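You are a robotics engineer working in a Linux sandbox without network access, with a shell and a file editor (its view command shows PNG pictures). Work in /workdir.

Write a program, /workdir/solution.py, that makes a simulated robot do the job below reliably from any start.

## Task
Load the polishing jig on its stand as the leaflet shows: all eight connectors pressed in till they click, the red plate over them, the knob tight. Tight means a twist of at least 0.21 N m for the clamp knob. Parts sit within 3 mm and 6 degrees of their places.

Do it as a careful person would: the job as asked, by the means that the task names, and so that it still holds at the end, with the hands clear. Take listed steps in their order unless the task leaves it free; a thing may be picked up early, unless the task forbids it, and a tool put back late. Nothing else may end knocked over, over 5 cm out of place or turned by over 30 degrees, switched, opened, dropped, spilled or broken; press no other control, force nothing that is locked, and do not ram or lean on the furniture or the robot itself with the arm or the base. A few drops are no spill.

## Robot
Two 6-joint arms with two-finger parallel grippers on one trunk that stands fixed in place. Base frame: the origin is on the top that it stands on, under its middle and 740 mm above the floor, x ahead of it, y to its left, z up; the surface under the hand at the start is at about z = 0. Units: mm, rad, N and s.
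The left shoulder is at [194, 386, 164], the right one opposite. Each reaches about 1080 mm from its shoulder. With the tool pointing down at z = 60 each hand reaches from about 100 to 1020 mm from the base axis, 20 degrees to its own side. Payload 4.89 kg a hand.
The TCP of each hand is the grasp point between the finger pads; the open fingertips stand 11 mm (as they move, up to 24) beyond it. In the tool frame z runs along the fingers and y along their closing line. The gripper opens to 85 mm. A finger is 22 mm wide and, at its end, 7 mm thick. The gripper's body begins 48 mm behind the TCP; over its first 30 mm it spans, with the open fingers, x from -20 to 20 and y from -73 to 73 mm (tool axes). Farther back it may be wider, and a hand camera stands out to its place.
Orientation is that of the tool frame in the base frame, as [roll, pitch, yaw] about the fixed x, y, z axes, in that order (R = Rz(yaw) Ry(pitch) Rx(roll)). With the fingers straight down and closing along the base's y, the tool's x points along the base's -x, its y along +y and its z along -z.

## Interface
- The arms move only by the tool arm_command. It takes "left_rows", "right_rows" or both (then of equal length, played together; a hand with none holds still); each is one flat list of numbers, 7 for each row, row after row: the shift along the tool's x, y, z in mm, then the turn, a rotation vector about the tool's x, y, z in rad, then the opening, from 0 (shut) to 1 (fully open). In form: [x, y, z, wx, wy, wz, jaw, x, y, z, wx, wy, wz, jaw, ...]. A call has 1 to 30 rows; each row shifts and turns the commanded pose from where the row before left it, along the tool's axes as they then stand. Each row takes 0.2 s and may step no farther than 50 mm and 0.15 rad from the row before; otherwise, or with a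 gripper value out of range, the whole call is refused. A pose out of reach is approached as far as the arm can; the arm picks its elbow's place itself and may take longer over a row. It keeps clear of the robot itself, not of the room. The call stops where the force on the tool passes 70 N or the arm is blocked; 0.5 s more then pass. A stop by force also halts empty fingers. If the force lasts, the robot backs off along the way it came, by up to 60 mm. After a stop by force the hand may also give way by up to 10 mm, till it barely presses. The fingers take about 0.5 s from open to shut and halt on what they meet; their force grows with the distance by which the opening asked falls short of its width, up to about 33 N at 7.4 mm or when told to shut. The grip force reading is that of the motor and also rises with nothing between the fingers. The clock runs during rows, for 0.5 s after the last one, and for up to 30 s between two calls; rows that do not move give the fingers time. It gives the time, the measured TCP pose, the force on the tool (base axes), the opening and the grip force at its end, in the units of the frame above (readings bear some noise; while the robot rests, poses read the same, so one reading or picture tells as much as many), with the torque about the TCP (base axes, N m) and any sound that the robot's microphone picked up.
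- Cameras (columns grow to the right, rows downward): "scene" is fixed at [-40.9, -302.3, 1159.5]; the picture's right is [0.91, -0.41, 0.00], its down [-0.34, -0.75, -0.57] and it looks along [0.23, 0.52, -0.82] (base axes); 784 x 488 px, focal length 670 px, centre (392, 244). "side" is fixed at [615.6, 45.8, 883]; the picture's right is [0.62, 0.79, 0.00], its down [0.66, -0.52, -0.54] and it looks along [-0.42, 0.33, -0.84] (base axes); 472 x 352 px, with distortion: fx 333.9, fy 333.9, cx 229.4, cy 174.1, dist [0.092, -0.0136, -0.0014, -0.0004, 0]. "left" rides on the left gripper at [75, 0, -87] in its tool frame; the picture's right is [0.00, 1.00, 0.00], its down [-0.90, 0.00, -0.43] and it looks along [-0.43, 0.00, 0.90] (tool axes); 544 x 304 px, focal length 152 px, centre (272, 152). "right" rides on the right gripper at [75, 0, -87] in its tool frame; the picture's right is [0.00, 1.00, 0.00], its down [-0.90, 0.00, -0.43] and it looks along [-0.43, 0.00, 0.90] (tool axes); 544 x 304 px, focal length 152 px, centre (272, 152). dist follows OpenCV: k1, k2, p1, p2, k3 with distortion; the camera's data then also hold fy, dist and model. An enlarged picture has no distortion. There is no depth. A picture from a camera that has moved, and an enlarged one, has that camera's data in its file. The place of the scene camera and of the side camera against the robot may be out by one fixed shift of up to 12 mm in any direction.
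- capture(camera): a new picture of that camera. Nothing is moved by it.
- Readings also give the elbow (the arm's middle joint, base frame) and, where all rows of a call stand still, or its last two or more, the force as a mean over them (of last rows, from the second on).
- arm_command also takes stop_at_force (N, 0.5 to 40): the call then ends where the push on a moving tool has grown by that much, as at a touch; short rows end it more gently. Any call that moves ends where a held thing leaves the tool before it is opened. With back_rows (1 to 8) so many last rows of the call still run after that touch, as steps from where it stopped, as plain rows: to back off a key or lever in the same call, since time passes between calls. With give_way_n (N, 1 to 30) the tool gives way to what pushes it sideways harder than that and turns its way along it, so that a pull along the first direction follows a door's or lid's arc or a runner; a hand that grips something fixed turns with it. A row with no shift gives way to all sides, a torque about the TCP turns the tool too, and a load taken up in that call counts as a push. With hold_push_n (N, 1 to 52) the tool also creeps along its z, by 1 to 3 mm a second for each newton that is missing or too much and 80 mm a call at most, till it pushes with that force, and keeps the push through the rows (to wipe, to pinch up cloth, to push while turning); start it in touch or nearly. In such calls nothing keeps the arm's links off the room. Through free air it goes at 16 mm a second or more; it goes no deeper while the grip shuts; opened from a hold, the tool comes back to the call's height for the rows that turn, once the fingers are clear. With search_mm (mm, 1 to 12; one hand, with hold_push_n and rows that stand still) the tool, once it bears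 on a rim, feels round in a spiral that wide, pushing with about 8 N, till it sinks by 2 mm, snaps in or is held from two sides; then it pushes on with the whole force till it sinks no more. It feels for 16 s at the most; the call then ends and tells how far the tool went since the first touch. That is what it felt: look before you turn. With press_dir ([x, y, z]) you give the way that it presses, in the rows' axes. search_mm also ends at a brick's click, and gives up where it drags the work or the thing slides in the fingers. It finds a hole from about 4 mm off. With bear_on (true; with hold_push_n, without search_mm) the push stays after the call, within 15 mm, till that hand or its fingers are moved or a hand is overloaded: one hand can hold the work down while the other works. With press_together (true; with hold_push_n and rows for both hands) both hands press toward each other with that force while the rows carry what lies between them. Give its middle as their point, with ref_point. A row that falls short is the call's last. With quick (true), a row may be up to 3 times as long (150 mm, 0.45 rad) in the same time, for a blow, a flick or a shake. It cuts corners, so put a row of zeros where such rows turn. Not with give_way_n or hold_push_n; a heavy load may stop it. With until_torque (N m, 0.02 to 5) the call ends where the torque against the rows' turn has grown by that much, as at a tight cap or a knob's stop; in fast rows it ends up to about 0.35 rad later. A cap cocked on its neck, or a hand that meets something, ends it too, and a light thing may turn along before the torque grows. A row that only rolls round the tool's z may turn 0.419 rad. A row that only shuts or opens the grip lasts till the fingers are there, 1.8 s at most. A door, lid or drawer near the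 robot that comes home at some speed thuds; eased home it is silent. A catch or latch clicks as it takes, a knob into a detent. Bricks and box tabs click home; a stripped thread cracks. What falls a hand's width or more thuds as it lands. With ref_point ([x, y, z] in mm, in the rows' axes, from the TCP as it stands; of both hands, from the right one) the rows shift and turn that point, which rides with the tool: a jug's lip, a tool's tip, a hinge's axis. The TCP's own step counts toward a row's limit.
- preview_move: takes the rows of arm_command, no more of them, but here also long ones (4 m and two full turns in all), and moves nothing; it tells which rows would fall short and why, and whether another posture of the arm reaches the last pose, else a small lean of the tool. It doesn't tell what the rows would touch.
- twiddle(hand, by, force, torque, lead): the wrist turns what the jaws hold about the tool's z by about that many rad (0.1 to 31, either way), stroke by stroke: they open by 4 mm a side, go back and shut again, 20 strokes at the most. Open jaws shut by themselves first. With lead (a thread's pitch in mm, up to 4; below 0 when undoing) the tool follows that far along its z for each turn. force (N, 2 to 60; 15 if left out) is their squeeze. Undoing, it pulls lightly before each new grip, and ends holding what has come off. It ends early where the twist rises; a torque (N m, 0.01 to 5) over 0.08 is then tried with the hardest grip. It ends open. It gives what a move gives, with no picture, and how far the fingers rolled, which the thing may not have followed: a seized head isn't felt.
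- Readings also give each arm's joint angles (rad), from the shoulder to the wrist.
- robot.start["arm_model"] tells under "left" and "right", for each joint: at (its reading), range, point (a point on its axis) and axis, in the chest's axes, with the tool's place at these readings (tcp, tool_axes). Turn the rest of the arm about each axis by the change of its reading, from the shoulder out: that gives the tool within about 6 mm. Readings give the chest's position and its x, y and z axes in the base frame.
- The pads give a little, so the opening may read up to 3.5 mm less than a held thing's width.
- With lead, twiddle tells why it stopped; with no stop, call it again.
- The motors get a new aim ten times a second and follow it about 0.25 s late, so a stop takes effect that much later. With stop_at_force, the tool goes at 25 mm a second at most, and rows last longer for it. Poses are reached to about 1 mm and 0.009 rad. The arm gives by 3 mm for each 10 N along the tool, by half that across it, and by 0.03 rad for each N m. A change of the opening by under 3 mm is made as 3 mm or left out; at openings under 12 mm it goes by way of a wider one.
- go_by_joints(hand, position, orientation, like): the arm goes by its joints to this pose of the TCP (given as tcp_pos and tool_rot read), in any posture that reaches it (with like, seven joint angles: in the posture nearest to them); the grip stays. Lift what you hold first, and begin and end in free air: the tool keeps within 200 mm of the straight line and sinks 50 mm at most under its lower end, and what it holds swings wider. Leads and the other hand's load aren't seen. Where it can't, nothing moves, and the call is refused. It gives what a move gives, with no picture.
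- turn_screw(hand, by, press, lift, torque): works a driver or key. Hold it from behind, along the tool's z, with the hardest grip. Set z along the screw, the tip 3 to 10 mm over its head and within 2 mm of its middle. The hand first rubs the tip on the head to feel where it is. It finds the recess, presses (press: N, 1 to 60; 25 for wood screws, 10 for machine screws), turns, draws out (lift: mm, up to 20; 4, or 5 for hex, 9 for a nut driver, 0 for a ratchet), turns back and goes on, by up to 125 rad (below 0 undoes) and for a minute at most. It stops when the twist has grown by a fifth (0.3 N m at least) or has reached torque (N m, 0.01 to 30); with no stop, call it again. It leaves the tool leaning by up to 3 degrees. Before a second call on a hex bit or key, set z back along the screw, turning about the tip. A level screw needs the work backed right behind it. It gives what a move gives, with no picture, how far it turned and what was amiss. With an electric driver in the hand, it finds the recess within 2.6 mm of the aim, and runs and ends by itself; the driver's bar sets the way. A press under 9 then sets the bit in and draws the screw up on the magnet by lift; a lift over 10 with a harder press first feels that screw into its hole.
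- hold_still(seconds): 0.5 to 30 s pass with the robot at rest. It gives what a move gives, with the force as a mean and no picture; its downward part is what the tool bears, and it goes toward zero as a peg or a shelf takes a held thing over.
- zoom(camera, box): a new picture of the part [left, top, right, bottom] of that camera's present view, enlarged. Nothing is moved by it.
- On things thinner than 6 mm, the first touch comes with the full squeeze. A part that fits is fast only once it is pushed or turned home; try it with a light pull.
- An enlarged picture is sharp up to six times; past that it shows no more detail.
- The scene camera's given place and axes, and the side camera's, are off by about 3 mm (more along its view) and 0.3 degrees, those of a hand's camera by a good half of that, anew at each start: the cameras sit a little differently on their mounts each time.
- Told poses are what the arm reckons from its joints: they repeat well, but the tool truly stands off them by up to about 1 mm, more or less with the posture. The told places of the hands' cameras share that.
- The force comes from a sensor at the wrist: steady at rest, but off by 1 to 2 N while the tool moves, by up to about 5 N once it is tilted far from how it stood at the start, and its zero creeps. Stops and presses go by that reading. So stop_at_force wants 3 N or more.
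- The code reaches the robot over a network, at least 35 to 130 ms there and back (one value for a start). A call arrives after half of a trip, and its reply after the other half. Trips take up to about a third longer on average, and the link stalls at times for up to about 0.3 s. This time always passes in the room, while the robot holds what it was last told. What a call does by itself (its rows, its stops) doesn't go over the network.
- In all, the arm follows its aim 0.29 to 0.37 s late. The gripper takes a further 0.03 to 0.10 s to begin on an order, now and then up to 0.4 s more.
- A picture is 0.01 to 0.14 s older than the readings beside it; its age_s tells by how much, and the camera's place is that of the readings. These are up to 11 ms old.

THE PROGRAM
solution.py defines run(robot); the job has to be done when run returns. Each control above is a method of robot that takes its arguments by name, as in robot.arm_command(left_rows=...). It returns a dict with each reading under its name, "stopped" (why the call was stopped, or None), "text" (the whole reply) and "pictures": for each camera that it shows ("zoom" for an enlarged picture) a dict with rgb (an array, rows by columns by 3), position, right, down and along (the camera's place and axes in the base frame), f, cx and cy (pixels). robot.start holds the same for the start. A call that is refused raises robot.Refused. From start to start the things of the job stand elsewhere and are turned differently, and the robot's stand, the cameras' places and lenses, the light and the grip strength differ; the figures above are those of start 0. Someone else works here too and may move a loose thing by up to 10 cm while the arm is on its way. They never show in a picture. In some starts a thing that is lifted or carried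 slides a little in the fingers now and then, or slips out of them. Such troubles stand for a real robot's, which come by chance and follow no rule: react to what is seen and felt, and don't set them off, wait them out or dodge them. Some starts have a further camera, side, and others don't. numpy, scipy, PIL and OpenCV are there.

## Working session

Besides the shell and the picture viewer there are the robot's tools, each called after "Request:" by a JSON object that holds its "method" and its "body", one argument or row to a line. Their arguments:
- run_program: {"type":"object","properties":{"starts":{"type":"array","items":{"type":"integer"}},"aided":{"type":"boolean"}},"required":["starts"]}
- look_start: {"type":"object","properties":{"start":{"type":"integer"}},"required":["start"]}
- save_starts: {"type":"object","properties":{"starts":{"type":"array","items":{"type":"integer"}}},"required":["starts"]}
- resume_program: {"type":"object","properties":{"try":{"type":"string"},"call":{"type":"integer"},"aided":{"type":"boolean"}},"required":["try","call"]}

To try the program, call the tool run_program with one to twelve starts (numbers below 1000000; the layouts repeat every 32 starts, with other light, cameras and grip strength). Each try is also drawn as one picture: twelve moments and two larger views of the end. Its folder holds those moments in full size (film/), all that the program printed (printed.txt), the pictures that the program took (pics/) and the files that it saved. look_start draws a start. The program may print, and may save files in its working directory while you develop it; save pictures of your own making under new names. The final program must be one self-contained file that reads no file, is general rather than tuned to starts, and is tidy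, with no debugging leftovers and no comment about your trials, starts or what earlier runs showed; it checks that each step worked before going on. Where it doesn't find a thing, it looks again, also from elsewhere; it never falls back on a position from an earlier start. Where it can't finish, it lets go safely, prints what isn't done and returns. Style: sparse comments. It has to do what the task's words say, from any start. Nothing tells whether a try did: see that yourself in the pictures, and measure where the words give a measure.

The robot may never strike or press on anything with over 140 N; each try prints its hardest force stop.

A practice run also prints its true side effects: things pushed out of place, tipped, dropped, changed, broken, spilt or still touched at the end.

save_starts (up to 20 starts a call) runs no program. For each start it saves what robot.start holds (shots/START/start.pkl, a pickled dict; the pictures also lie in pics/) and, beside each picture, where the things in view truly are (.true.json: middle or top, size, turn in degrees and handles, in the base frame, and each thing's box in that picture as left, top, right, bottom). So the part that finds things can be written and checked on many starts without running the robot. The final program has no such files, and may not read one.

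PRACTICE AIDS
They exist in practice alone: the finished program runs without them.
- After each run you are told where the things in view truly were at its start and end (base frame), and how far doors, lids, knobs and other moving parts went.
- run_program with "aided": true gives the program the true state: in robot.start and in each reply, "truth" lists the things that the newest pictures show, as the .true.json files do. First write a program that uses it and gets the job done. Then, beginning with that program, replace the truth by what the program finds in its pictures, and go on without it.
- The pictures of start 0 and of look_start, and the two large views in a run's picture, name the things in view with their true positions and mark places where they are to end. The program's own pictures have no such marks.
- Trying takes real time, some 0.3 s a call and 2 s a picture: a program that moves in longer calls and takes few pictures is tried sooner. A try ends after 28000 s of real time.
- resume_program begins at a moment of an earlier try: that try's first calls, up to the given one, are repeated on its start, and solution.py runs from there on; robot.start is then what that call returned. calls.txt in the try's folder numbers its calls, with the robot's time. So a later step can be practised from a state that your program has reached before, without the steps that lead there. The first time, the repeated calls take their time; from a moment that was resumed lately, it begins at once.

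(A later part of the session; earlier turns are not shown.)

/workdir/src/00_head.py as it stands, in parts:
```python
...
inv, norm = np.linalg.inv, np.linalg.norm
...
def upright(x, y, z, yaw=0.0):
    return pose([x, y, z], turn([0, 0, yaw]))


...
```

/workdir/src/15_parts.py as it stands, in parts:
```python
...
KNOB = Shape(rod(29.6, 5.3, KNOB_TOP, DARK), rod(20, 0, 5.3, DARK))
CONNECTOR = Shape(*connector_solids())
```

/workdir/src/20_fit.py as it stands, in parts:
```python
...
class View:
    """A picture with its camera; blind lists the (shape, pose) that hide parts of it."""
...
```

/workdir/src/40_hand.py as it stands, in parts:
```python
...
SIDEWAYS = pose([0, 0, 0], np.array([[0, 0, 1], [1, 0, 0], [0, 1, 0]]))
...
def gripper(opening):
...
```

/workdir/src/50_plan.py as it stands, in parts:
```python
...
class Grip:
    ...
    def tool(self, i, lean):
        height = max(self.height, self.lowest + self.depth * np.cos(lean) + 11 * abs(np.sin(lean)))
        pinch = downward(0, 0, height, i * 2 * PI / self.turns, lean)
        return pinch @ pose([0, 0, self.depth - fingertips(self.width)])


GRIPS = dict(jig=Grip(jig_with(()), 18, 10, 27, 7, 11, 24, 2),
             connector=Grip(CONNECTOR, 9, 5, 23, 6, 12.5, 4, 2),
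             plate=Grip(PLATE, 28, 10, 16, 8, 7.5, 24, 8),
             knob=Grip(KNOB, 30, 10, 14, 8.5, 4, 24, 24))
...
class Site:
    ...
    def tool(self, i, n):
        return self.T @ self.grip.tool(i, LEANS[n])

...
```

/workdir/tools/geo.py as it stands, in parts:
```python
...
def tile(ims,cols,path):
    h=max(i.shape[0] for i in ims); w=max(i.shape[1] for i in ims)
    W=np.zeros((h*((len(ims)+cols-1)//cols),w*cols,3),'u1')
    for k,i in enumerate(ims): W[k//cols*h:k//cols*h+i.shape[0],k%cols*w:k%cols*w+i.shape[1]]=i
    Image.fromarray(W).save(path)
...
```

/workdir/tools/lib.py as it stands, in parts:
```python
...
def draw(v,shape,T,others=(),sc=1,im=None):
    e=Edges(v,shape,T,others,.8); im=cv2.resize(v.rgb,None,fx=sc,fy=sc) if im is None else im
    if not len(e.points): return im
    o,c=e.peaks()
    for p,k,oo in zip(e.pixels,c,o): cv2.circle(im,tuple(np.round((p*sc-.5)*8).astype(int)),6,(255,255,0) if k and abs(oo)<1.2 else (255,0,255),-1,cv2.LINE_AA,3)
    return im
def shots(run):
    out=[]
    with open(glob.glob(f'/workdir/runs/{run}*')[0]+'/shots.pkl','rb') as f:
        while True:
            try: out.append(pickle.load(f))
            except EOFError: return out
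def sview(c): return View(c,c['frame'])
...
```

```bash
cd /workdir; d=$(ls -d runs/* | tail -1); cat $d/printed.txt | tail; grep -v -E '^\. ' $d/log.txt | cut -c1-220
```

```text
Not done: the knob can't be picked up
CAL right True [2.35 1.86 -2.10]
  match stand 2 [299.4 -79.1 0.4 y90.2 t0.0] sc 1.00 n 131
FOUND stand [299.4 -79.1 0.4 y90.2 t0.0]
  match jig 4 [193.6 74.7 0.4 y69.5 t0.0] sc 1.00 n 371
FOUND jig [193.6 74.7 0.4 y69.5 t0.0]
PLAN right None 9 -> None 9 lean 0.0 cost 0.01 0.0
  match stand 5 [299.4 -79.5 0.1 y90.1 t0.0] sc 1.00 n 148
  match jig 6 [193.9 74.6 0.7 y69.5 t0.0] sc 0.97 n 409
  gripped 17.6 [-0.5 0.0 44.5 y135.3 t0.2]
  in hand jig 7 [0.13 0.05 0.09 -0.13 0.11 0.06] 0.87 292
  in hand jig 8 [0.16 0.06 0.02 -0.00 -0.01 0.12] 0.83 293
  pressed 0.0 0.0 left 2.87 []
  match jig 9 [300.3 -79.5 22.6 y89.8 t0.0] sc 0.96 n 393
  match holder 11 [273.8 -296.8 0.7 y82.1 t0.0] sc 0.94 n 227
FOUND holder [273.8 -296.8 0.7 y82.1 t0.0]
PLAN right 5 1 -> 2 1 lean 0.0 cost 0.05 0.05
  match holder 12 [274.3 -297.3 0.8 y82.1 t0.0] sc 0.83 n 552
  gripped 8.8 [0.6 0.0 41.5 y89.7 t0.3]
  in hand connector 13 [-1.64 -0.00 0.19 -0.25 -0.85 -0.37] 0.95 62
  match jig 14 [300.7 -79.3 23.1 y89.9 t0.0] sc 0.91 n 469
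  in hand connector 15 [-1.64 -0.07 0.21 -0.17 -0.81 -0.25] 0.91 53
  pressed 0.0 0.0 left 3.86 []
! 133.8 r [261.0 -79.9 73.1] f [-3.70 -2.40 11.8] tq [-0.02 0.01 0.03] w 8.8 {'heard': 'snap'}
  pressed 25 -0.54 ['snap']
PLAN right 6 1 -> 6 1 lean 0.0 cost 0.05 0.05
  match holder 16 [274.5 -297.3 0.1 y82.1 t0.0] sc 0.83 n 505
  gripped 8.8 [0.7 0.0 41.7 y90.1 t0.1]
  in hand connector 17 [-1.65 0.02 0.08 -0.11 -0.70 0.24] 0.95 62
  match jig 18 [300.8 -79.5 23.1 y90.1 t0.0] sc 1.00 n 518
  in hand connector 19 [-1.65 0.08 0.20 -0.18 -0.57 -0.23] 0.95 63
! 179.5 r [341.6 -79.3 72.1] f [-1.50 -0.70 7.80] tq [-0.01 -0.03 0.01] w 8.8 {'heard': 'snap'}
  pressed 0.0 0.0 left -1.26 ['snap']
PLAN right 3 2 -> 7 2 lean 0.0 cost 0.02 0.01
  match holder 20 [274.0 -297.5 0.6 y82.1 t0.0] sc 0.88 n 285
  gripped 7.9 [0.1 0.0 42.2 y179.9 t0.1]
  in hand connector 21 [-1.98 -0.06 0.20 -0.06 -0.87 0.34] 0.73 51
  match jig 22 [300.6 -79.5 23.0 y90.1 t0.0] sc 0.96 n 524
  in hand connector 23 [2.08 0.16 -0.01 -0.20 0.80 -0.25] 0.71 58
  pressed 0.0 0.0 left 5.41 []
! 230.1 r [329.3 -51.3 73.2] f [-3.70 -2.70 15.3] tq [0.04 -0.06 0.03] w 7.9 {'heard': 'snap'}
  pressed 25 -0.89 ['snap']
PLAN right 7 2 -> 0 2 lean 0.0 cost 0.02 0.11
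  match holder 24 [274.2 -297.6 0.6 y82.1 t0.0] sc 0.92 n 279
  gripped 7.9 [0.3 0.0 41.9 y179.9 t0.1]
  in hand connector 25 [-1.65 -0.11 0.26 0.16 -2.13 -0.36] 0.72 50
  match jig 26 [300.8 -79.6 23.0 y90.1 t0.0] sc 0.94 n 524
  in hand connector 27 [-0.26 0.07 0.04 -0.16 0.07 0.50] 0.75 56
  pressed 0.0 0.0 left 5.72 []
  pressed 25 3.32 []
! 286.8 r [300.7 -39.5 72.5] f [-3.50 -2.60 15.5] tq [-0.02 -0.02 0.02] w 7.9 {'heard': 'snap'}
  pressed 42 -5.08 ['snap']
PLAN right 4 2 -> 1 2 lean 0.0 cost 0.03 0.11
  match holder 28 [274.1 -297.3 0.4 y82.1 t0.0] sc 0.75 n 288
  gripped 7.9 [-0.1 0.0 41.3 y179.8 t0.1]
  in hand connector 29 [-1.33 -0.11 0.11 -0.03 -0.97 -0.20] 0.92 51
  match jig 30 [299.8 -80.2 22.9 y90.1 t0.0] sc 0.97 n 497
  in hand connector 31 [1.83 -0.02 0.01 -0.04 0.44 0.14] 0.72 53
  pressed 0.0 0.0 left 4.84 []
! 339.9 r [271.7 -51.7 72.2] f [-1.50 0.00 13.0] tq [0.06 -0.10 0.03] w 7.9 {'heard': 'snap'}
  pressed 25 -0.66 ['snap']
PLAN right 2 0 -> 5 2 lean 0.0 cost 0.04 0.02
  match holder 32 [274.4 -298.8 0.5 y82.1 t0.0] sc 0.78 n 223
  gripped 7.9 [-0.1 0.0 41.1 y-0.4 t0.4]
  in hand connector 33 [2.10 0.06 -0.07 0.09 1.17 -0.58] 0.63 70
  match jig 34 [300.0 -80.2 23.2 y90.2 t0.0] sc 0.86 n 442
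  in hand connector 35 [-0.21 0.01 0.08 0.11 -1.17 0.48] 0.8 54
  pressed 0.0 0.0 left 4.95 []
! 403.2 r [328.6 -107.7 71.5] f [-2.70 0.80 16.6] tq [-0.02 -0.06 0.03] w 7.9 {'heard': 'snap'}
  pressed 25 -0.85 ['snap']
PLAN right 1 0 -> 4 2 lean -0.1 cost 0.1 0.07
  match holder 36 [274.4 -297.1 0.7 y82.1 t0.0] sc 0.90 n 216
  gripped 7.9 [1.9 0.0 42.0 y0.3 t5.7]
  in hand connector 37 [-0.18 -0.19 -0.06 0.10 0.90 0.93] 0.67 70
  match jig 38 [300.0 -80.5 23.1 y90.1 t0.0] sc 0.89 n 428
  in hand connector 39 [-0.78 -0.12 0.10 -0.03 0.32 0.24] 0.6 53
! 452.9 r [300.4 -122.6 73.8] f [-2.10 -1.00 7.40] tq [-0.01 0.01 0.02] w 7.9 {'heard': 'snap'}
  pressed 0.0 0.0 left -0.58 ['snap']
  out of reach left 0 0 0.0 [768.8 -1.16 682.5 0.55]
  out of reach left 0 0 -0.1 [744.3 -1.14 656.9 0.57]
  out of reach left 0 0 0.1 [793.4 -1.18 708.4 0.53]
  out of reach left 0 2 0.0 [768.8 -1.16 682.5 -2.59]
  out of reach left 0 2 -0.1 [793.4 -1.18 708.4 -2.61]
  out of reach left 0 1 0.0 [768.8 -1.16 682.5 -1.02]
  out of reach left 0 2 0.1 [744.3 -1.14 656.9 -2.58]
  out of reach left 0 3 0.0 [768.8 -1.16 682.5 2.12]
  out of reach left 0 1 0.1 [778.8 -1.13 693.3 -0.99]
  out of reach left 0 3 0.1 [759.4 -1.19 672.2 2.09]
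  out of reach left 0 1 -0.1 [759.4 -1.19 672.2 -1.05]
  out of reach left 0 3 -0.1 [778.8 -1.13 693.3 2.15]
  out of reach left 0 0 -0.2 [720.1 -1.12 631.9 0.58]
  out of reach left 0 0 0.2 [817.8 -1.19 734.4 0.51]
  out of reach left 0 2 -0.2 [817.8 -1.19 734.4 -2.63]
  out of reach left 0 1 0.2 [789.5 -1.10 704.7 -0.96]
  out of reach left 0 2 0.2 [720.1 -1.12 631.9 -2.56]
  out of reach left 0 3 0.2 [751.0 -1.22 662.7 2.07]
  out of reach left 0 1 -0.2 [751.0 -1.22 662.7 -1.07]
  out of reach left 0 3 -0.2 [789.5 -1.10 704.7 2.19]
  out of reach right 0 1 0.2 [207.8 -0.27 186.4 -0.13]
PLAN right 0 0 -> 3 0 lean -0.2 cost 0.17 0.23
  match holder 40 [274.5 -296.8 0.5 y82.1 t0.0] sc 0.95 n 170
  gripped 7.9 [5.4 0.0 40.8 y-0.0 t11.8]
  in hand connector 41 [-2.65 -0.15 0.61 0.07 -1.48 -0.12] 0.72 64
  match jig 42 [300.4 -79.7 23.0 y90.2 t0.0] sc 0.99 n 560
  in hand connector 43 [-0.25 0.04 -0.01 -0.09 0.68 0.03] 0.62 64
  pressed 0.0 0.0 left 3.25 []
! 523.7 r [272.1 -104.6 71.2] f [-2.50 -2.80 10.8] tq [-0.09 0.02 0.02] w 7.9 {'heard': 'snap'}
  pressed 25 -0.85 ['snap']
  match plate 45 [443.2 -191.3 1.0 y-6.6 t0.0] sc 1.00 n 236
  match plate 45 [443.2 -191.3 1.0 y-6.6 t0.0] sc 1.00 n 236
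  match plate 45 [443.1 -191.3 0.8 y15.9 t0.0] sc 0.62 n 232
FOUND plate [443.2 -191.3 1.0 y-6.6 t0.0]
PLAN right None 14 -> None 8 lean 0.0 cost 0.0 0.0
  match jig 46 [300.4 -79.6 22.9 y90.2 t0.0] sc 0.98 n 443
  match plate 47 [443.8 -191.4 0.5 y-6.6 t0.0] sc 0.97 n 232
  gripped 26.8 [0.3 0.0 32.1 y-149.9 t0.2]
  in hand plate 48 [0.22 0.08 0.08 -0.19 0.20 -0.22] 0.99 171
  in hand plate 49 [0.27 0.07 0.03 -0.22 0.16 -0.27] 0.97 167
  pressed 0.0 0.0 left 0.93 ['snap']
  match plate 50 [300.4 -79.5 55.9 y1.8 t0.0] sc 0.98 n 166
  match knob 52 [293.4 -188.7 0.0 y0.0 t0.0] sc 0.77 n 44
FOUND knob [293.4 -188.7 0.0 y0.0 t0.0]
PLAN right None 17 -> None 8 lean 0.0 cost 0.01 0.0
  match jig 53 [299.9 -79.7 23.0 y90.4 t0.0] sc 0.96 n 243
  match knob 54 [294.0 -189.1 0.0 y0.0 t0.0] sc 0.52 n 82
  match knob 56 [345.8 -153.2 0.0 y0.0 t0.0] sc 0.00 n 8
  match knob 57 [293.5 -188.7 0.0 y0.0 t0.0] sc 0.84 n 44
FOUND knob [293.5 -188.7 0.0 y0.0 t0.0]
PLAN right None 17 -> None 8 lean 0.0 cost 0.01 0.0
  match jig 58 [300.2 -79.8 23.0 y90.4 t0.0] sc 0.97 n 243
  match knob 59 [294.1 -189.3 0.0 y0.0 t0.0] sc 0.54 n 82
  match knob 61 [345.3 -152.6 0.0 y0.0 t0.0] sc 0.00 n 5
  match knob 62 [293.5 -188.3 0.0 y0.0 t0.0] sc 0.86 n 42
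FOUND knob [293.5 -188.3 0.0 y0.0 t0.0]
PLAN right None 17 -> None 8 lean 0.0 cost 0.01 0.0
  match jig 63 [300.1 -79.8 23.0 y90.4 t0.0] sc 0.96 n 242
  match knob 64 [293.9 -189.1 0.0 y0.0 t0.0] sc 0.54 n 82
  match knob 66 [345.3 -152.8 0.0 y0.0 t0.0] sc 0.00 n 6
  match knob 67 [293.5 -188.6 0.0 y0.0 t0.0] sc 0.84 n 44
FOUND knob [293.5 -188.6 0.0 y0.0 t0.0]
PLAN right None 17 -> None 8 lean 0.0 cost 0.01 0.0
  match jig 68 [300.2 -79.9 23.0 y90.4 t0.0] sc 0.97 n 244
  match knob 69 [293.8 -189.3 0.0 y0.0 t0.0] sc 0.52 n 84
REAL 735.23
```

```bash
cd /workdir; d=runs/013_start1; grep -A22 "in hand jig 8" $d/log.txt | cut -c1-150; grep -A42 "in hand connector 27" $d/log.txt | cut -c1-150;  python3 - <<'E'
import sys; sys.path.insert(0,'/workdir/tools')
from lib import *
S=shots('013')
ims=[]
for i in (13,15,21,23):
    s=S[i]; v=View(s,s['frame'],[(gripper(round(s['w'])),s['tcp']@SIDEWAYS)])
    g=GRIPS['connector'].tool(1 if s['w']>8.5 else 0,0)
    ims.append(draw(v,CONNECTOR,s['tcp']@inv(g),sc=1.5))
s=S[54]; v=sview(s); ims.append(draw(v,KNOB,upright(294,-189.1,0),sc=1.5)); ims.append(cv2.resize(S[52]['rgb'],None,fx=1.5,fy=1.5))
tile(ims,2,'out/a.png')
E
```

```text
  in hand jig 8 [0.16 0.06 0.02 -0.00 -0.01 0.12] 0.83 293
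. 71.0 r [298.7 -79.5 80.1] f [-0.70 -0.20 -2.40] tq [0.03 -0.11 0.03] w 17.6 
. 72.1 r [299.2 -79.3 77.0] f [-0.20 0.00 -2.90] tq [0.03 -0.02 0.04] w 17.6 
. 73.3 r [299.3 -79.2 74.2] f [-0.40 -0.60 -2.30] tq [0.10 -0.07 0.03] w 17.6 
. 74.5 r [299.2 -78.9 71.3] f [-0.30 0.00 -3.20] tq [0.05 -0.06 0.00] w 17.6 
. 75.6 r [300.2 -79.2 69.7] f [1.50 -1.20 1.10] tq [0.06 -0.02 0.04] w 17.6 
. 76.6 r [300.4 -79.4 69.3] f [1.40 0.90 5.30] tq [0.08 -0.13 0.02] w 17.6 
. 77.6 r [300.4 -79.5 69.2] f [2.00 0.80 4.80] tq [0.09 -0.06 0.05] w 17.6 
. 78.5 r [300.4 -79.5 69.2] f [2.00 0.30 5.10] tq [0.16 -0.13 0.09] w 17.6 
. 79.5 r [300.2 -79.2 69.5] f [2.50 -1.20 -1.20] tq [0.02 -0.14 0.03] w 17.6 
  pressed 0.0 0.0 left 2.87 []
. 80.7 r [299.5 -79.7 69.1] f [0.04 -0.26 0.44] tq [-0.01 -0.06 0.01] w 28.1 
. 82.2 r [299.6 -79.0 94.1] f [-0.70 -0.60 0.00] tq [0.11 -0.10 0.00] w 28.1 
. 83.6 r [299.6 -79.5 150.7] f [-0.50 -0.60 0.70] tq [0.12 -0.10 0.01] w 28.1 
. 84.7 r [299.7 -79.4 150.7] f [-0.55 -0.50 0.45] tq [0.08 -0.10 0.02] w 28.1 
  match jig 9 [300.3 -79.5 22.6 y89.8 t0.0] sc 0.96 n 393
. 89.2 r [302.9 -262.2 299.0] f [-0.80 0.30 0.20] tq [0.00 -0.11 0.02] w 28.1 
. 90.3 r [303.0 -262.2 299.0] f [-0.88 0.15 0.31] tq [0.02 -0.13 0.02] w 28.1 
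. 91.6 r [303.0 -262.2 299.0] f [-0.86 0.09 0.27] tq [0.01 -0.12 0.02] w 28.1 
  match holder 11 [273.8 -296.8 0.7 y82.1 t0.0] sc 0.94 n 227
FOUND holder [273.8 -296.8 0.7 y82.1 t0.0]
PLAN right 5 1 -> 2 1 lean 0.0 cost 0.05 0.05
. 97.1 r [295.2 -314.7 147.2] f [-1.00 -0.20 0.90] tq [0.04 -0.14 0.01] w 28.1 
  in hand connector 27 [-0.26 0.07 0.04 -0.16 0.07 0.50] 0.75 56
. 267.3 r [300.5 -39.6 89.7] f [-0.80 -0.10 0.80] tq [0.03 -0.12 0.02] w 7.9 
. 268.5 r [300.3 -39.6 85.1] f [-1.10 0.10 0.00] tq [0.01 -0.18 0.04] w 7.9 
. 269.9 r [300.3 -39.4 81.3] f [-0.20 0.40 0.50] tq [0.07 -0.11 0.03] w 7.9 
. 271.1 r [300.6 -39.3 79.6] f [-1.60 -0.30 5.40] tq [-0.01 -0.13 0.02] w 7.9 
. 272.0 r [300.6 -39.4 78.8] f [-2.10 -0.50 8.90] tq [-0.09 -0.08 0.03] w 7.9 
. 273.0 r [300.6 -39.4 78.6] f [-2.30 -1.20 10.5] tq [-0.07 -0.04 0.02] w 7.9 
. 273.9 r [300.6 -39.4 78.6] f [-2.30 -1.40 10.4] tq [-0.05 -0.04 0.02] w 7.9 
. 275.1 r [300.6 -39.4 78.6] f [-0.50 0.40 0.60] tq [0.01 -0.14 0.02] w 7.9 
  pressed 0.0 0.0 left 5.72 []
. 276.5 r [300.7 -39.4 78.5] f [-2.90 -1.70 10.9] tq [-0.07 -0.05 0.02] w 7.9 
. 277.6 r [300.8 -39.3 77.1] f [-3.80 -2.50 15.7] tq [-0.10 -0.04 0.04] w 7.9 
. 278.8 r [301.1 -39.3 76.6] f [-3.60 -2.80 18.8] tq [-0.12 0.04 0.03] w 7.9 
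. 279.8 r [301.1 -39.4 76.2] f [-3.00 -1.90 20.1] tq [-0.04 0.05 0.03] w 7.9 
. 280.8 r [301.2 -39.2 76.2] f [-3.00 -1.40 21.0] tq [0.03 -0.06 0.02] w 7.9 
. 281.7 r [301.2 -39.2 76.2] f [-2.93 -1.16 21.0] tq [0.01 -0.02 0.03] w 7.9 
. 283.1 r [300.7 -39.8 76.2] f [0.10 0.50 0.90] tq [0.18 -0.15 0.05] w 7.9 
  pressed 25 3.32 []
. 284.5 r [300.8 -39.8 76.2] f [-2.30 -1.50 9.00] tq [0.06 -0.09 0.04] w 7.9 
. 285.6 r [300.9 -39.7 76.2] f [-3.90 -3.10 17.2] tq [-0.01 0.02 0.02] w 7.9 
! 286.8 r [300.7 -39.5 72.5] f [-3.50 -2.60 15.5] tq [-0.02 -0.02 0.02] w 7.9 {'heard': 'snap'}
. 288.0 r [300.8 -39.5 72.5] f [-5.00 -4.10 22.3] tq [-0.06 0.02 0.01] w 7.9 
. 289.1 r [300.8 -39.4 72.4] f [-5.90 -5.00 27.8] tq [-0.05 0.10 0.01] w 7.9 
. 290.1 r [300.8 -38.8 70.0] f [-6.40 -4.40 27.2] tq [0.06 -0.01 0.03] w 7.9 
. 291.3 r [300.7 -39.1 68.9] f [-5.30 -3.30 29.7] tq [0.01 0.00 0.01] w 7.9 
. 292.2 r [300.8 -38.8 67.7] f [-6.10 -3.10 32.7] tq [-0.07 -0.05 -0.01] w 7.9 
. 294.0 r [300.4 -39.2 67.8] f [0.50 2.40 -1.10] tq [0.13 -0.18 0.01] w 7.9 
  pressed 42 -5.08 ['snap']
. 295.6 r [300.1 -39.4 68.3] f [-0.77 0.23 0.56] tq [0.03 -0.11 0.00] w 14.0 
. 297.2 r [300.2 -39.6 93.2] f [-1.00 0.40 -0.50] tq [-0.03 -0.16 0.01] w 14.0 
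. 298.6 r [299.9 -39.4 147.8] f [-1.40 0.10 -0.50] tq [0.03 -0.21 0.00] w 14.0 
PLAN right 4 2 -> 1 2 lean 0.0 cost 0.03 0.11
. 303.3 r [292.1 -345.7 148.0] f [-0.90 0.30 0.10] tq [-0.02 -0.15 0.02] w 14.0 
. 304.4 r [292.3 -345.6 148.0] f [-1.06 0.28 0.05] tq [-0.02 -0.16 0.02] w 14.0 
  match holder 28 [274.1 -297.3 0.4 y82.1 t0.0] sc 0.75 n 288
. 306.2 r [292.3 -345.6 148.0] f [-1.05 0.26 0.06] tq [0.00 -0.17 0.03] w 16.7 
. 307.1 r [292.3 -345.6 148.0] f [-1.00 0.60 0.10] tq [-0.06 -0.15 0.03] w 16.7 
. 311.5 r [291.5 -345.2 61.1] f [-1.30 -0.30 0.40] tq [0.08 -0.20 0.02] w 16.7 
. 312.5 r [291.9 -345.3 57.6] f [-0.90 -0.10 0.70] tq [0.02 -0.14 0.02] w 16.7 
. 313.6 r [291.9 -345.3 57.7] f [-1.11 0.07 1.64] tq [0.03 -0.18 0.02] w 7.9 
. 314.8 r [291.9 -345.3 57.7] f [-1.08 0.00 1.92] tq [0.02 -0.17 0.03] w 7.9 
  gripped 7.9 [-0.1 0.0 41.3 y179.8 t0.1]
. 316.3 r [291.6 -345.2 69.9] f [-0.60 0.00 0.00] tq [0.02 -0.10 0.01] w 7.9 
```

View /workdir/out/a.png

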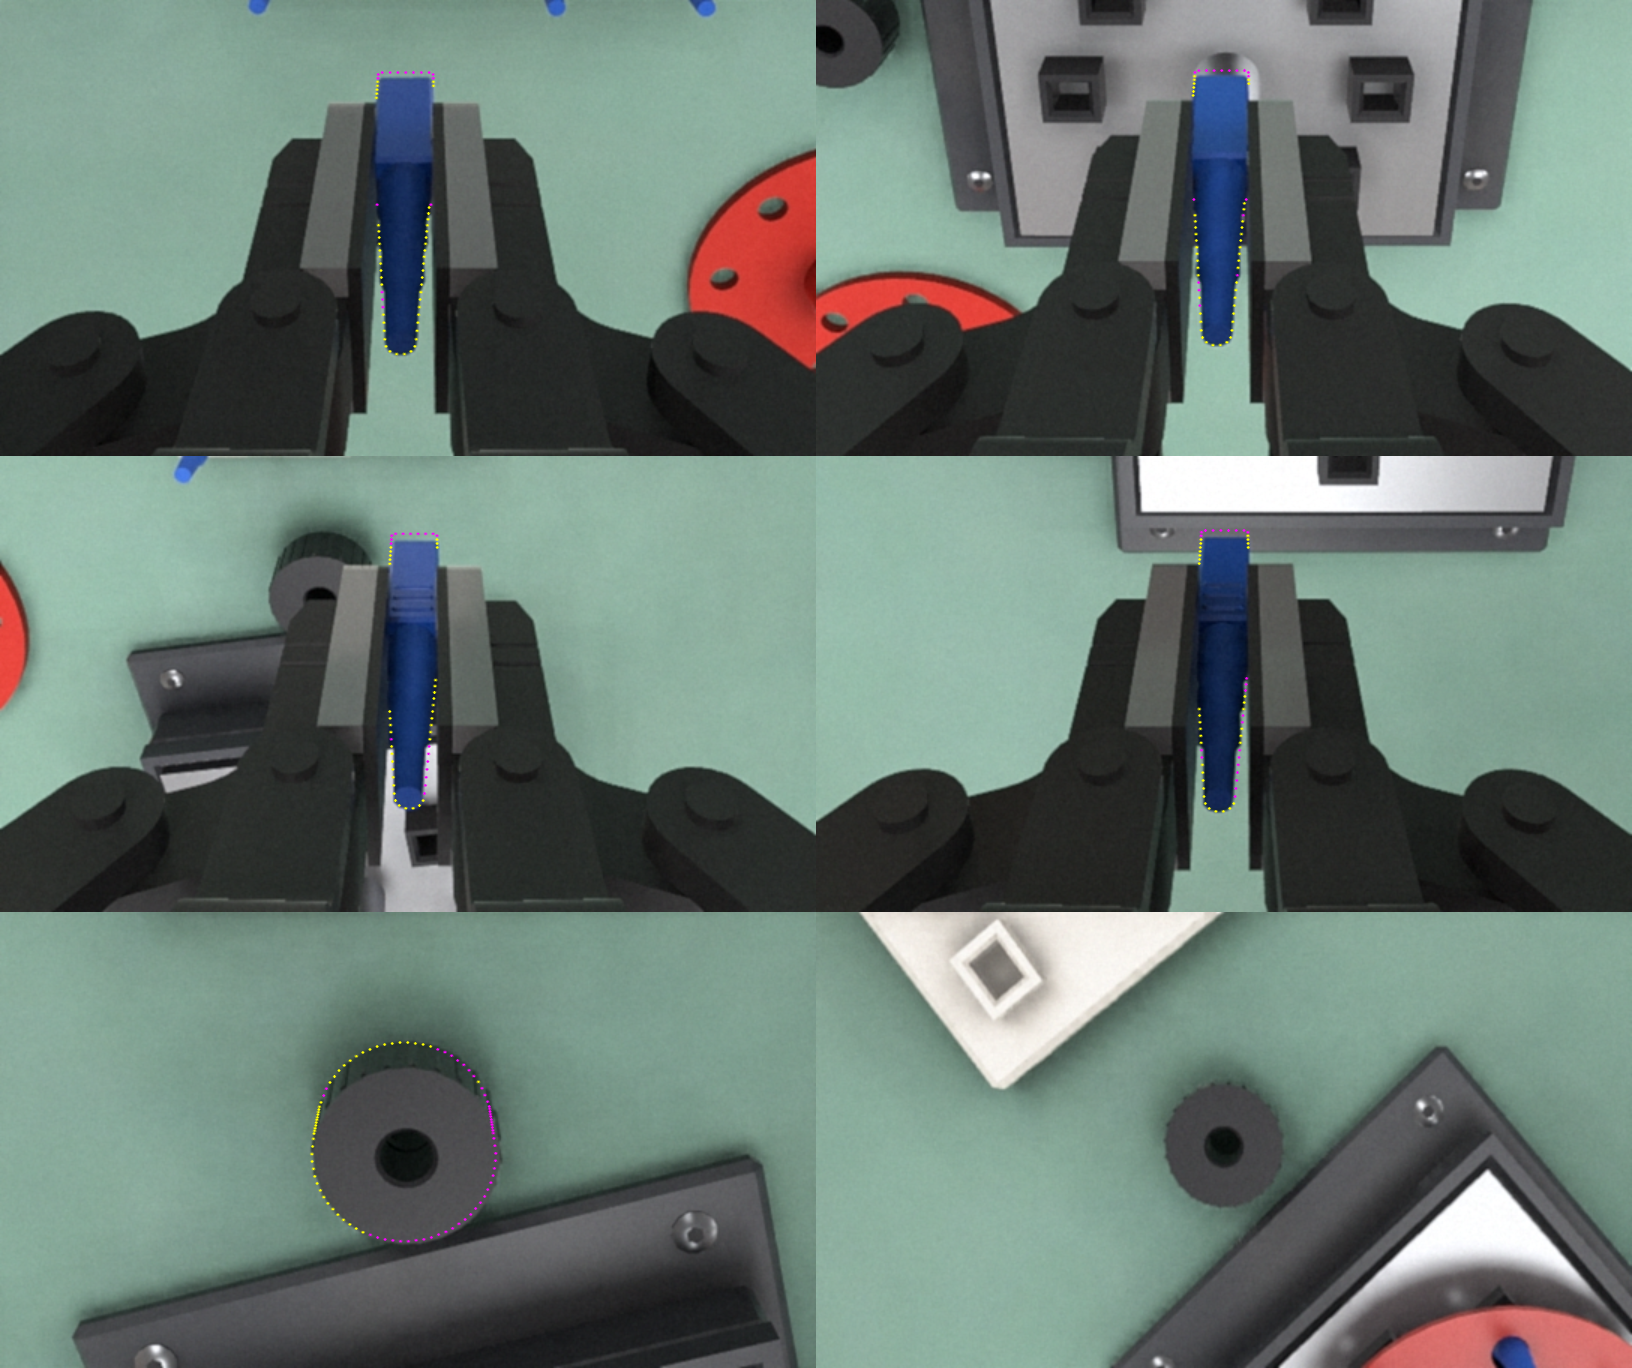

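```bash
cd /workdir && wc -l src/*.py && cat src/00_head.py src/10_shapes.py src/15_parts.py src/20_fit.py
```

```text
   72 src/00_head.py
   83 src/10_shapes.py
   42 src/15_parts.py
  165 src/20_fit.py
  121 src/30_find.py
  257 src/40_hand.py
   82 src/50_plan.py
  167 src/60_bench.py
  164 src/70_job.py
 1153 total
"""Loads the polishing jig: jig on its stand, eight connectors, the red plate, the knob."""
from dataclasses import dataclass
from functools import cached_property, lru_cache
from itertools import product

import cv2
import numpy as np
from scipy.ndimage import distance_transform_edt
from scipy.spatial.transform import Rotation

PI = np.pi
inv, norm = np.linalg.inv, np.linalg.norm


def wrap(angle, period=2 * PI):
    return (angle + period / 2) % period - period / 2


def turn(vector):
    return Rotation.from_rotvec(vector).as_matrix()


def pose(position, rotation=np.eye(3)):
    T = np.eye(4)
    T[:3, :3], T[:3, 3] = rotation, position
    return T


def upright(x, y, z, yaw=0.0):
    return pose([x, y, z], turn([0, 0, yaw]))


def downward(x, y, z, yaw, lean=0.0):
    """A tool pose with the fingers down, then leant about their closing line, camera side up."""
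    return pose([x, y, z], turn([0, 0, yaw]) @ turn([PI, 0, 0]) @ turn([0, lean, 0]))


def angles_of(tool):
    return np.arctan2(tool[0, 1], -tool[1, 1]), np.arctan2(tool[2, 0], -tool[2, 2])


def apply(T, points):
    return np.asarray(points, float) @ T[:3, :3].T + T[:3, 3]


def yaw_of(T):
    return np.arctan2(T[1, 0], T[0, 0])


def tilt_of(T):
    return np.arccos(min(1.0, abs(T[2, 2])))


def nudged(T, step):
    """T shifted by step[:3] and turned about its own origin by step[3:], in the outer axes."""
    return pose(T[:3, 3] + step[:3], turn(step[3:]) @ T[:3, :3])


def shifted(T, x=0.0, y=0.0, z=0.0):
    return pose(T[:3, 3] + [x, y, z], T[:3, :3])


def step_between(A, B):
    return np.r_[B[:3, 3] - A[:3, 3], Rotation.from_matrix(B[:3, :3] @ A[:3, :3].T).as_rotvec()]


def gap(A, B):
    return norm(A[:2, 3] - B[:2, 3])


class Failed(Exception):
    pass


# ---------------------------------------------------------------- shapes

MAT, DARK, METAL, WHITE, RED, BLUE, UNKNOWN, HOLE = range(8)
COLOURS = np.array([[115, 160, 135], [55, 55, 60], [150, 150, 150], [210, 210, 205],
                    [190, 45, 40], [40, 75, 170], [0, 0, 0]], float)


def box(sx, sy, z0, z1, colour, at=(0, 0)):
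    ring = np.array([[1, 1], [-1, 1], [-1, -1], [1, -1]]) * [sx / 2, sy / 2] + at
    return np.c_[ring, np.full(4, z0)], np.c_[ring, np.full(4, z1)], colour


def rod(diameter, z0, z1, colour, at=(0, 0), top=None):
    n = 12 if diameter < 12 else 24 if diameter < 50 else 48
    angles = np.arange(n) * 2 * PI / n
    ring = np.c_[np.cos(angles), np.sin(angles)] / (1 + np.cos(PI / n))
    return (np.c_[ring * diameter + at, np.full(n, z0)],
            np.c_[ring * (top or diameter) + at, np.full(n, z1)], colour)


def spread(ends, spacing):
    along = ends[:, 1] - ends[:, 0]
    length = norm(along, axis=1)
    count = np.maximum(1, np.round(length / spacing)).astype(int)
    edge = np.repeat(np.arange(len(ends)), count)
    share = np.concatenate([(np.arange(n) + 0.5) / n for n in count])
    return ends[edge, 0] + along[edge] * share[:, None], (along / length[:, None])[edge]


class Shape:
    """Convex solids of one colour each; those coloured HOLE are cut out of the others."""

    def __init__(self, *solids):
        normals, offsets, self.first, ends, faces, rims = [], [], [], [], [], []
        for low, high, colour in solids:
            n, k = len(low), len(normals)
            self.first.append(k)
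            sides = np.cross(np.roll(low, -1, 0) - low, high - low)
            sides /= norm(sides, axis=1)[:, None]
            normals += [*sides, [0, 0, -1], [0, 0, 1]]
            offsets += [*(sides * low).sum(1), -low[0, 2], high[0, 2]]
            for i in range(n):
                j = (i + 1) % n
                ends += [(low[i], low[j]), (high[i], high[j]), (low[j], high[j])]
                faces += [(k + i, k + n), (k + i, k + n + 1), (k + i, k + j)]
                rims += [colour == HOLE] * 3
        self.normals, self.offsets = np.array(normals, float), np.array(offsets, float)
        self.ends, self.faces, self.rims = np.array(ends), np.array(faces), np.array(rims)
        self.colours = np.array([s[2] for s in solids])
        self.corners = self.ends[:, 0]

    @cached_property
    def skeleton(self):
        """Points along the edges, about 2 mm apart."""
        points = spread(self.ends[~self.rims], 2)[0]
        return points[np.unique(np.rint(points / 1.5), axis=0, return_index=True)[1]]

    def distance(self, points):
        """How near the nearest of the points comes; below 0 inside."""
        outside = np.maximum.reduceat(self.normals @ points.T - self.offsets[:, None], self.first)
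        return outside[self.colours != HOLE].min(initial=np.inf)

    def cast(self, eye, rays):
        """Depth and colour of the first surface along each ray."""
        slope = rays @ self.normals.T + 1e-12
        depth = (self.offsets - self.normals @ eye) / slope
        enter = np.maximum.reduceat(np.where(slope < 0, depth, -np.inf), self.first, axis=1)
        leave = np.minimum.reduceat(np.where(slope > 0, depth, np.inf), self.first, axis=1)
        solid = self.colours != HOLE
        start = enter[:, solid]
        for h in np.flatnonzero(~solid):
            inside = (enter[:, [h]] <= start + 1e-3) & (start < leave[:, [h]])
            start = np.where(inside, leave[:, [h]], start)
        start = np.where((start < leave[:, solid] - 1e-3) & (start > 0), start, np.inf)
        return start.min(1), self.colours[solid][start.argmin(1)]

    def outline(self, eye, spacing):
        """Points on the edges that may bound a colour as seen from eye, with their directions."""
        facing = self.normals @ eye > self.offsets
        turning = facing[self.faces[:, 0]] != facing[self.faces[:, 1]]
        return spread(self.ends[turning | self.rims], spacing)


# ---------------------------------------------------------------- the parts

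EIGHT = tuple(range(8))
PORTS = [(40 * np.cos(k * PI / 4), 40 * np.sin(k * PI / 4)) for k in EIGHT]
SOCKETS = [(x, y) for y in (24, -24) for x in (-45, -15, 15, 45)]
STAND_FLOOR, STAND_TOP = 22.0, 30.3
PORT_FLOOR, PORT_TOP, POST_TOP, STUD_TOP = 8.0, 18.0, 33.0, 69.0
SOCKET_FLOOR, SOCKET_TOP = 16.0, 25.0
BODY, CONNECTOR_LENGTH = 25.0, 55.0
HUB_TOP, KNOB_TOP, PITCH = 22.0, 20.0, 1.25


def connector_solids(at=(0, 0), z=0.0):
    return [box(9, 7.7, z, z + BODY, BLUE, at),
            rod(7.7, z + BODY, z + CONNECTOR_LENGTH, BLUE, at, top=3.4)]


@lru_cache
def jig_with(filled):
    # The jig's polished sides mirror the mat, so only its top face makes an outline.
    return Shape(box(120, 104, 7.5, PORT_FLOOR, METAL), rod(18, PORT_FLOOR, POST_TOP, METAL),
                 rod(8, POST_TOP, STUD_TOP, METAL),
                 *[box(15.4, 14.4, PORT_FLOOR, PORT_TOP, DARK, p) for p in PORTS],
                 *[box(9.4, 8.4, PORT_FLOOR, PORT_TOP, HOLE, PORTS[k]) for k in EIGHT if k not in filled],
                 *[solid for k in filled for solid in connector_solids(PORTS[k], PORT_FLOOR)])


@lru_cache
def holder_with(filled):
    return Shape(box(131.6, 87.8, 0, 15.5, WHITE),
                 *[box(16, 14.6, 15.5, SOCKET_TOP, WHITE, p) for p in SOCKETS],
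                 *[solid for k in filled for solid in connector_solids(SOCKETS[k], SOCKET_FLOOR)])


STAND = Shape(box(175.3, 126.6, 0, 6, DARK), box(131.4, 115.6, 6, STAND_TOP, DARK),
              box(121.2, 105.2, STAND_FLOOR, STAND_TOP, HOLE))
PLATE = Shape(rod(102, 0, 4.2, RED), rod(28, 4.2, HUB_TOP, RED),
              *[rod(9.8, 0, 4.2, HOLE, p) for p in PORTS])
KNOB = Shape(rod(29.6, 5.3, KNOB_TOP, DARK), rod(20, 0, 5.3, DARK))
CONNECTOR = Shape(*connector_solids())


# ---------------------------------------------------------------- pictures

class View:
    """A picture with its camera; blind lists the (shape, pose) that hide parts of it."""

    def __init__(self, picture, frame=None, blind=()):
        self.rgb, self.blind = picture["rgb"], list(blind)
        self.f, self.centre = picture["f"], np.array([picture["cx"], picture["cy"]])
        self.frame = told_frame(picture) if frame is None else frame
        self.size = np.array(self.rgb.shape[1::-1])
        self.smooth = cv2.GaussianBlur(self.rgb.astype(np.float32), (0, 0), 0.8)

    @cached_property
    def maps(self):
        return colour_maps(self.rgb)

    @property
    def eye(self):
        return self.frame[:3, 3]

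    def project(self, points):
        local = apply(inv(self.frame), points)
        return self.centre + self.f * local[..., :2] / np.maximum(local[..., 2:], 1e-3)

    def rays(self, pixels):
        local = np.c_[(pixels - self.centre) / self.f, np.ones(len(pixels))]
        return local @ self.frame[:3, :3].T

    def shows(self, pixels, margin=0):
        return ((pixels > margin) & (pixels < self.size - margin)).all(-1)

    def sample(self, pixels, image=None):
        grid = np.clip(pixels - 0.5, -9, 9999).astype(np.float32)
        return cv2.remap(self.smooth if image is None else image, grid[..., 0], grid[..., 1],
                         cv2.INTER_LINEAR, borderMode=cv2.BORDER_REPLICATE)

    def expected(self, pixels, things):
        """The colour that things, standing on the mat, would give at each pixel."""
        rays = self.rays(pixels)
        nearest, seen = np.full(len(rays), np.inf), np.full(len(rays), MAT)
        for shape, T in [*things, *self.blind]:
            depth, colour = shape.cast(apply(inv(T), self.eye), rays @ T[:3, :3])
            seen = np.where(depth < nearest, colour, seen)
            nearest = np.minimum(depth, nearest)
        return seen, nearest


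def told_frame(picture):
    axes = np.c_[picture["right"], picture["down"], picture["along"]]
    return pose(picture["position"], Rotation.from_matrix(axes).as_matrix())


STEP = 0.5


class Edges:
    """Where a shape should show colour borders in a view, and the picture's contrast across them."""

    def __init__(self, view, shape, T, others, reach):
        scale = view.f / apply(inv(view.frame), T[:3, 3])[2]
        points, along = shape.outline(apply(inv(T), view.eye), 5 / scale)
        pixels = view.project(apply(T, points))
        tangent = view.project(apply(T, points + 0.1 * along)) - pixels
        stretch = norm(tangent, axis=1)
        normal = tangent[:, ::-1] * [1, -1] / (stretch[:, None] + 1e-9)
        keep = view.shows(pixels, 4) & (stretch > 0.02 * scale)
        points, pixels, normal = points[keep], pixels[keep], normal[keep]

        across = np.array([-2, -0.1, 0.1, 2])[:, None, None]
        seen, depth = view.expected((pixels + across * normal).reshape(-1, 2), [(shape, T), *others])
        seen, depth = seen.reshape(4, -1), depth.reshape(4, -1)
        own = apply(inv(view.frame), apply(T, points))[:, 2]
        keep = ((seen[0] == seen[1]) & (seen[2] == seen[3]) & (seen[1] != seen[2])
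                & (seen != UNKNOWN).all(0) & (depth[1:3].min(0) > own - 1.5))
        self.view, self.points, self.normal = view, points[keep], normal[keep]
        self.pixels, self.sides = pixels[keep], seen[1:3, keep].T

        change = COLOURS[self.sides[:, 1]] - COLOURS[self.sides[:, 0]]
        black = (self.sides == DARK).any(1, keepdims=True)
        weight = change - np.where(black, 0.5, 0.85) * change.mean(1, keepdims=True)
        weight /= (weight * change).sum(1, keepdims=True)
        self.half = int(max(3, reach * scale) / STEP)
        offsets = np.arange(-self.half - 2, self.half + 3) * STEP
        grid = self.pixels[:, None] + offsets[:, None] * self.normal[:, None]
        aside = self.normal[:, None, ::-1] * [1, -1]
        self.contrast = np.zeros((len(grid), 2 * self.half + 1))
        self.brighter = np.zeros(len(grid))
        if len(grid):
            colour = sum(view.sample(grid + k * aside) for k in (-1.5, 0, 1.5)) / 3
            rise = colour[:, 4:] - colour[:, :-4]
            self.contrast = np.einsum("nkc,nc->nk", rise, weight)
            self.brighter = np.tanh(rise[:, self.half].mean(1) / 10)

    def shift(self, T):
        return ((self.view.project(apply(T, self.points)) - self.pixels) * self.normal).sum(1)

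    def slopes(self, T, axes):
        steps = np.diag([0.1] * 3 + [1e-3] * 3)[axes]
        return np.stack([self.shift(nudged(T, s)) / s.sum() for s in steps], 1)

    def peaks(self):
        """The offset in pixels of the strongest border across each point, and whether it is clear."""
        n = np.arange(len(self.contrast))
        best = self.contrast[:, 1:-1].argmax(1) + 1
        a, b, c = (self.contrast[n, best + k] for k in (-1, 0, 1))
        fine = np.clip(0.5 * (a - c) / np.minimum(a - 2 * b + c, -1e-9), -1, 1)
        return (best + fine - self.half) * STEP, (b > 0.07) & (b >= a) & (b >= c)


@dataclass
class Fit:
    T: np.ndarray
    score: float
    count: int


def fit(views, shape, T, others=(), reach=5.0, swing=0.1, loose=(3, 3, 1, 0, 0, 0.3)):
    """Moves a shape onto its edges in the views, searching reach mm and swing rad round T.

    loose gives how far each of the six ways to move is to be expected (0: not at all);
    score is the share of the shape's edges that were found in the end.
    """
    loose = np.array(loose, float)
    if reach:
        T = coarse_fit(views, shape, T, others, reach, swing)
    start, axes = T, np.flatnonzero(loose)
    score, count = 0.0, 0
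    for width in (2.0, 1.2, 0.8, 0.6):
        edges = [Edges(view, shape, T, others, 0.8) for view in views]
        count = sum(len(e.points) for e in edges)
        if count < 12:
            return Fit(T, 0.0, count)
        offset, clear = (np.concatenate(x) for x in zip(*(e.peaks() for e in edges)))
        # The last unknown is how far bright areas bleed into dark ones.
        slopes = np.vstack([np.c_[e.slopes(T, axes), e.brighter] for e in edges])
        moved = step_between(start, T)
        prior = np.diag(1 / np.r_[loose[axes], 0.3] ** 2)
        step = np.zeros(len(axes) + 1)
        for _ in range(5):
            weight = clear / (1 + ((offset - slopes @ step) / width) ** 2) ** 2
            step = np.linalg.solve(slopes.T * weight @ slopes + prior,
                                   slopes.T * weight @ offset - prior @ np.r_[moved[axes], 0])
        T = nudged(T, np.eye(6)[:, axes] @ step[:-1])
        score = np.mean(clear & (np.abs(offset - slopes @ step) < 1.2))
    return Fit(T, float(score), count)


def coarse_fit(views, shape, T, others, reach, swing):
    """The shift in x and y and the turn about z, on a grid, that put the most edges on borders."""
    radius = np.abs(shape.corners[:, :2]).max()
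    shifts = np.linspace(-reach, reach, 21)
    swings = np.linspace(-swing, swing, 2 * int(min(7, swing * radius / 0.7)) + 1)
    swings -= swings.mean()
    grid = np.stack(np.meshgrid(shifts, shifts, swings), -1).reshape(-1, 3)
    votes = -1e-3 * np.abs(grid).sum(1)
    for view in views:
        edges = Edges(view, shape, T, others, 1.5 * reach + swing * radius)
        if len(edges.points):
            strength = cv2.blur(np.clip(edges.contrast, 0, 0.25), (5, 1))
            index = np.rint(edges.slopes(T, [0, 1, 5]) @ grid.T / STEP).astype(int) + edges.half
            votes += np.take_along_axis(strength, np.clip(index, 0, 2 * edges.half), 1).sum(0)
    dx, dy, dyaw = grid[votes.argmax()]
    return nudged(T, np.array([dx, dy, 0, 0, 0, dyaw]))
```

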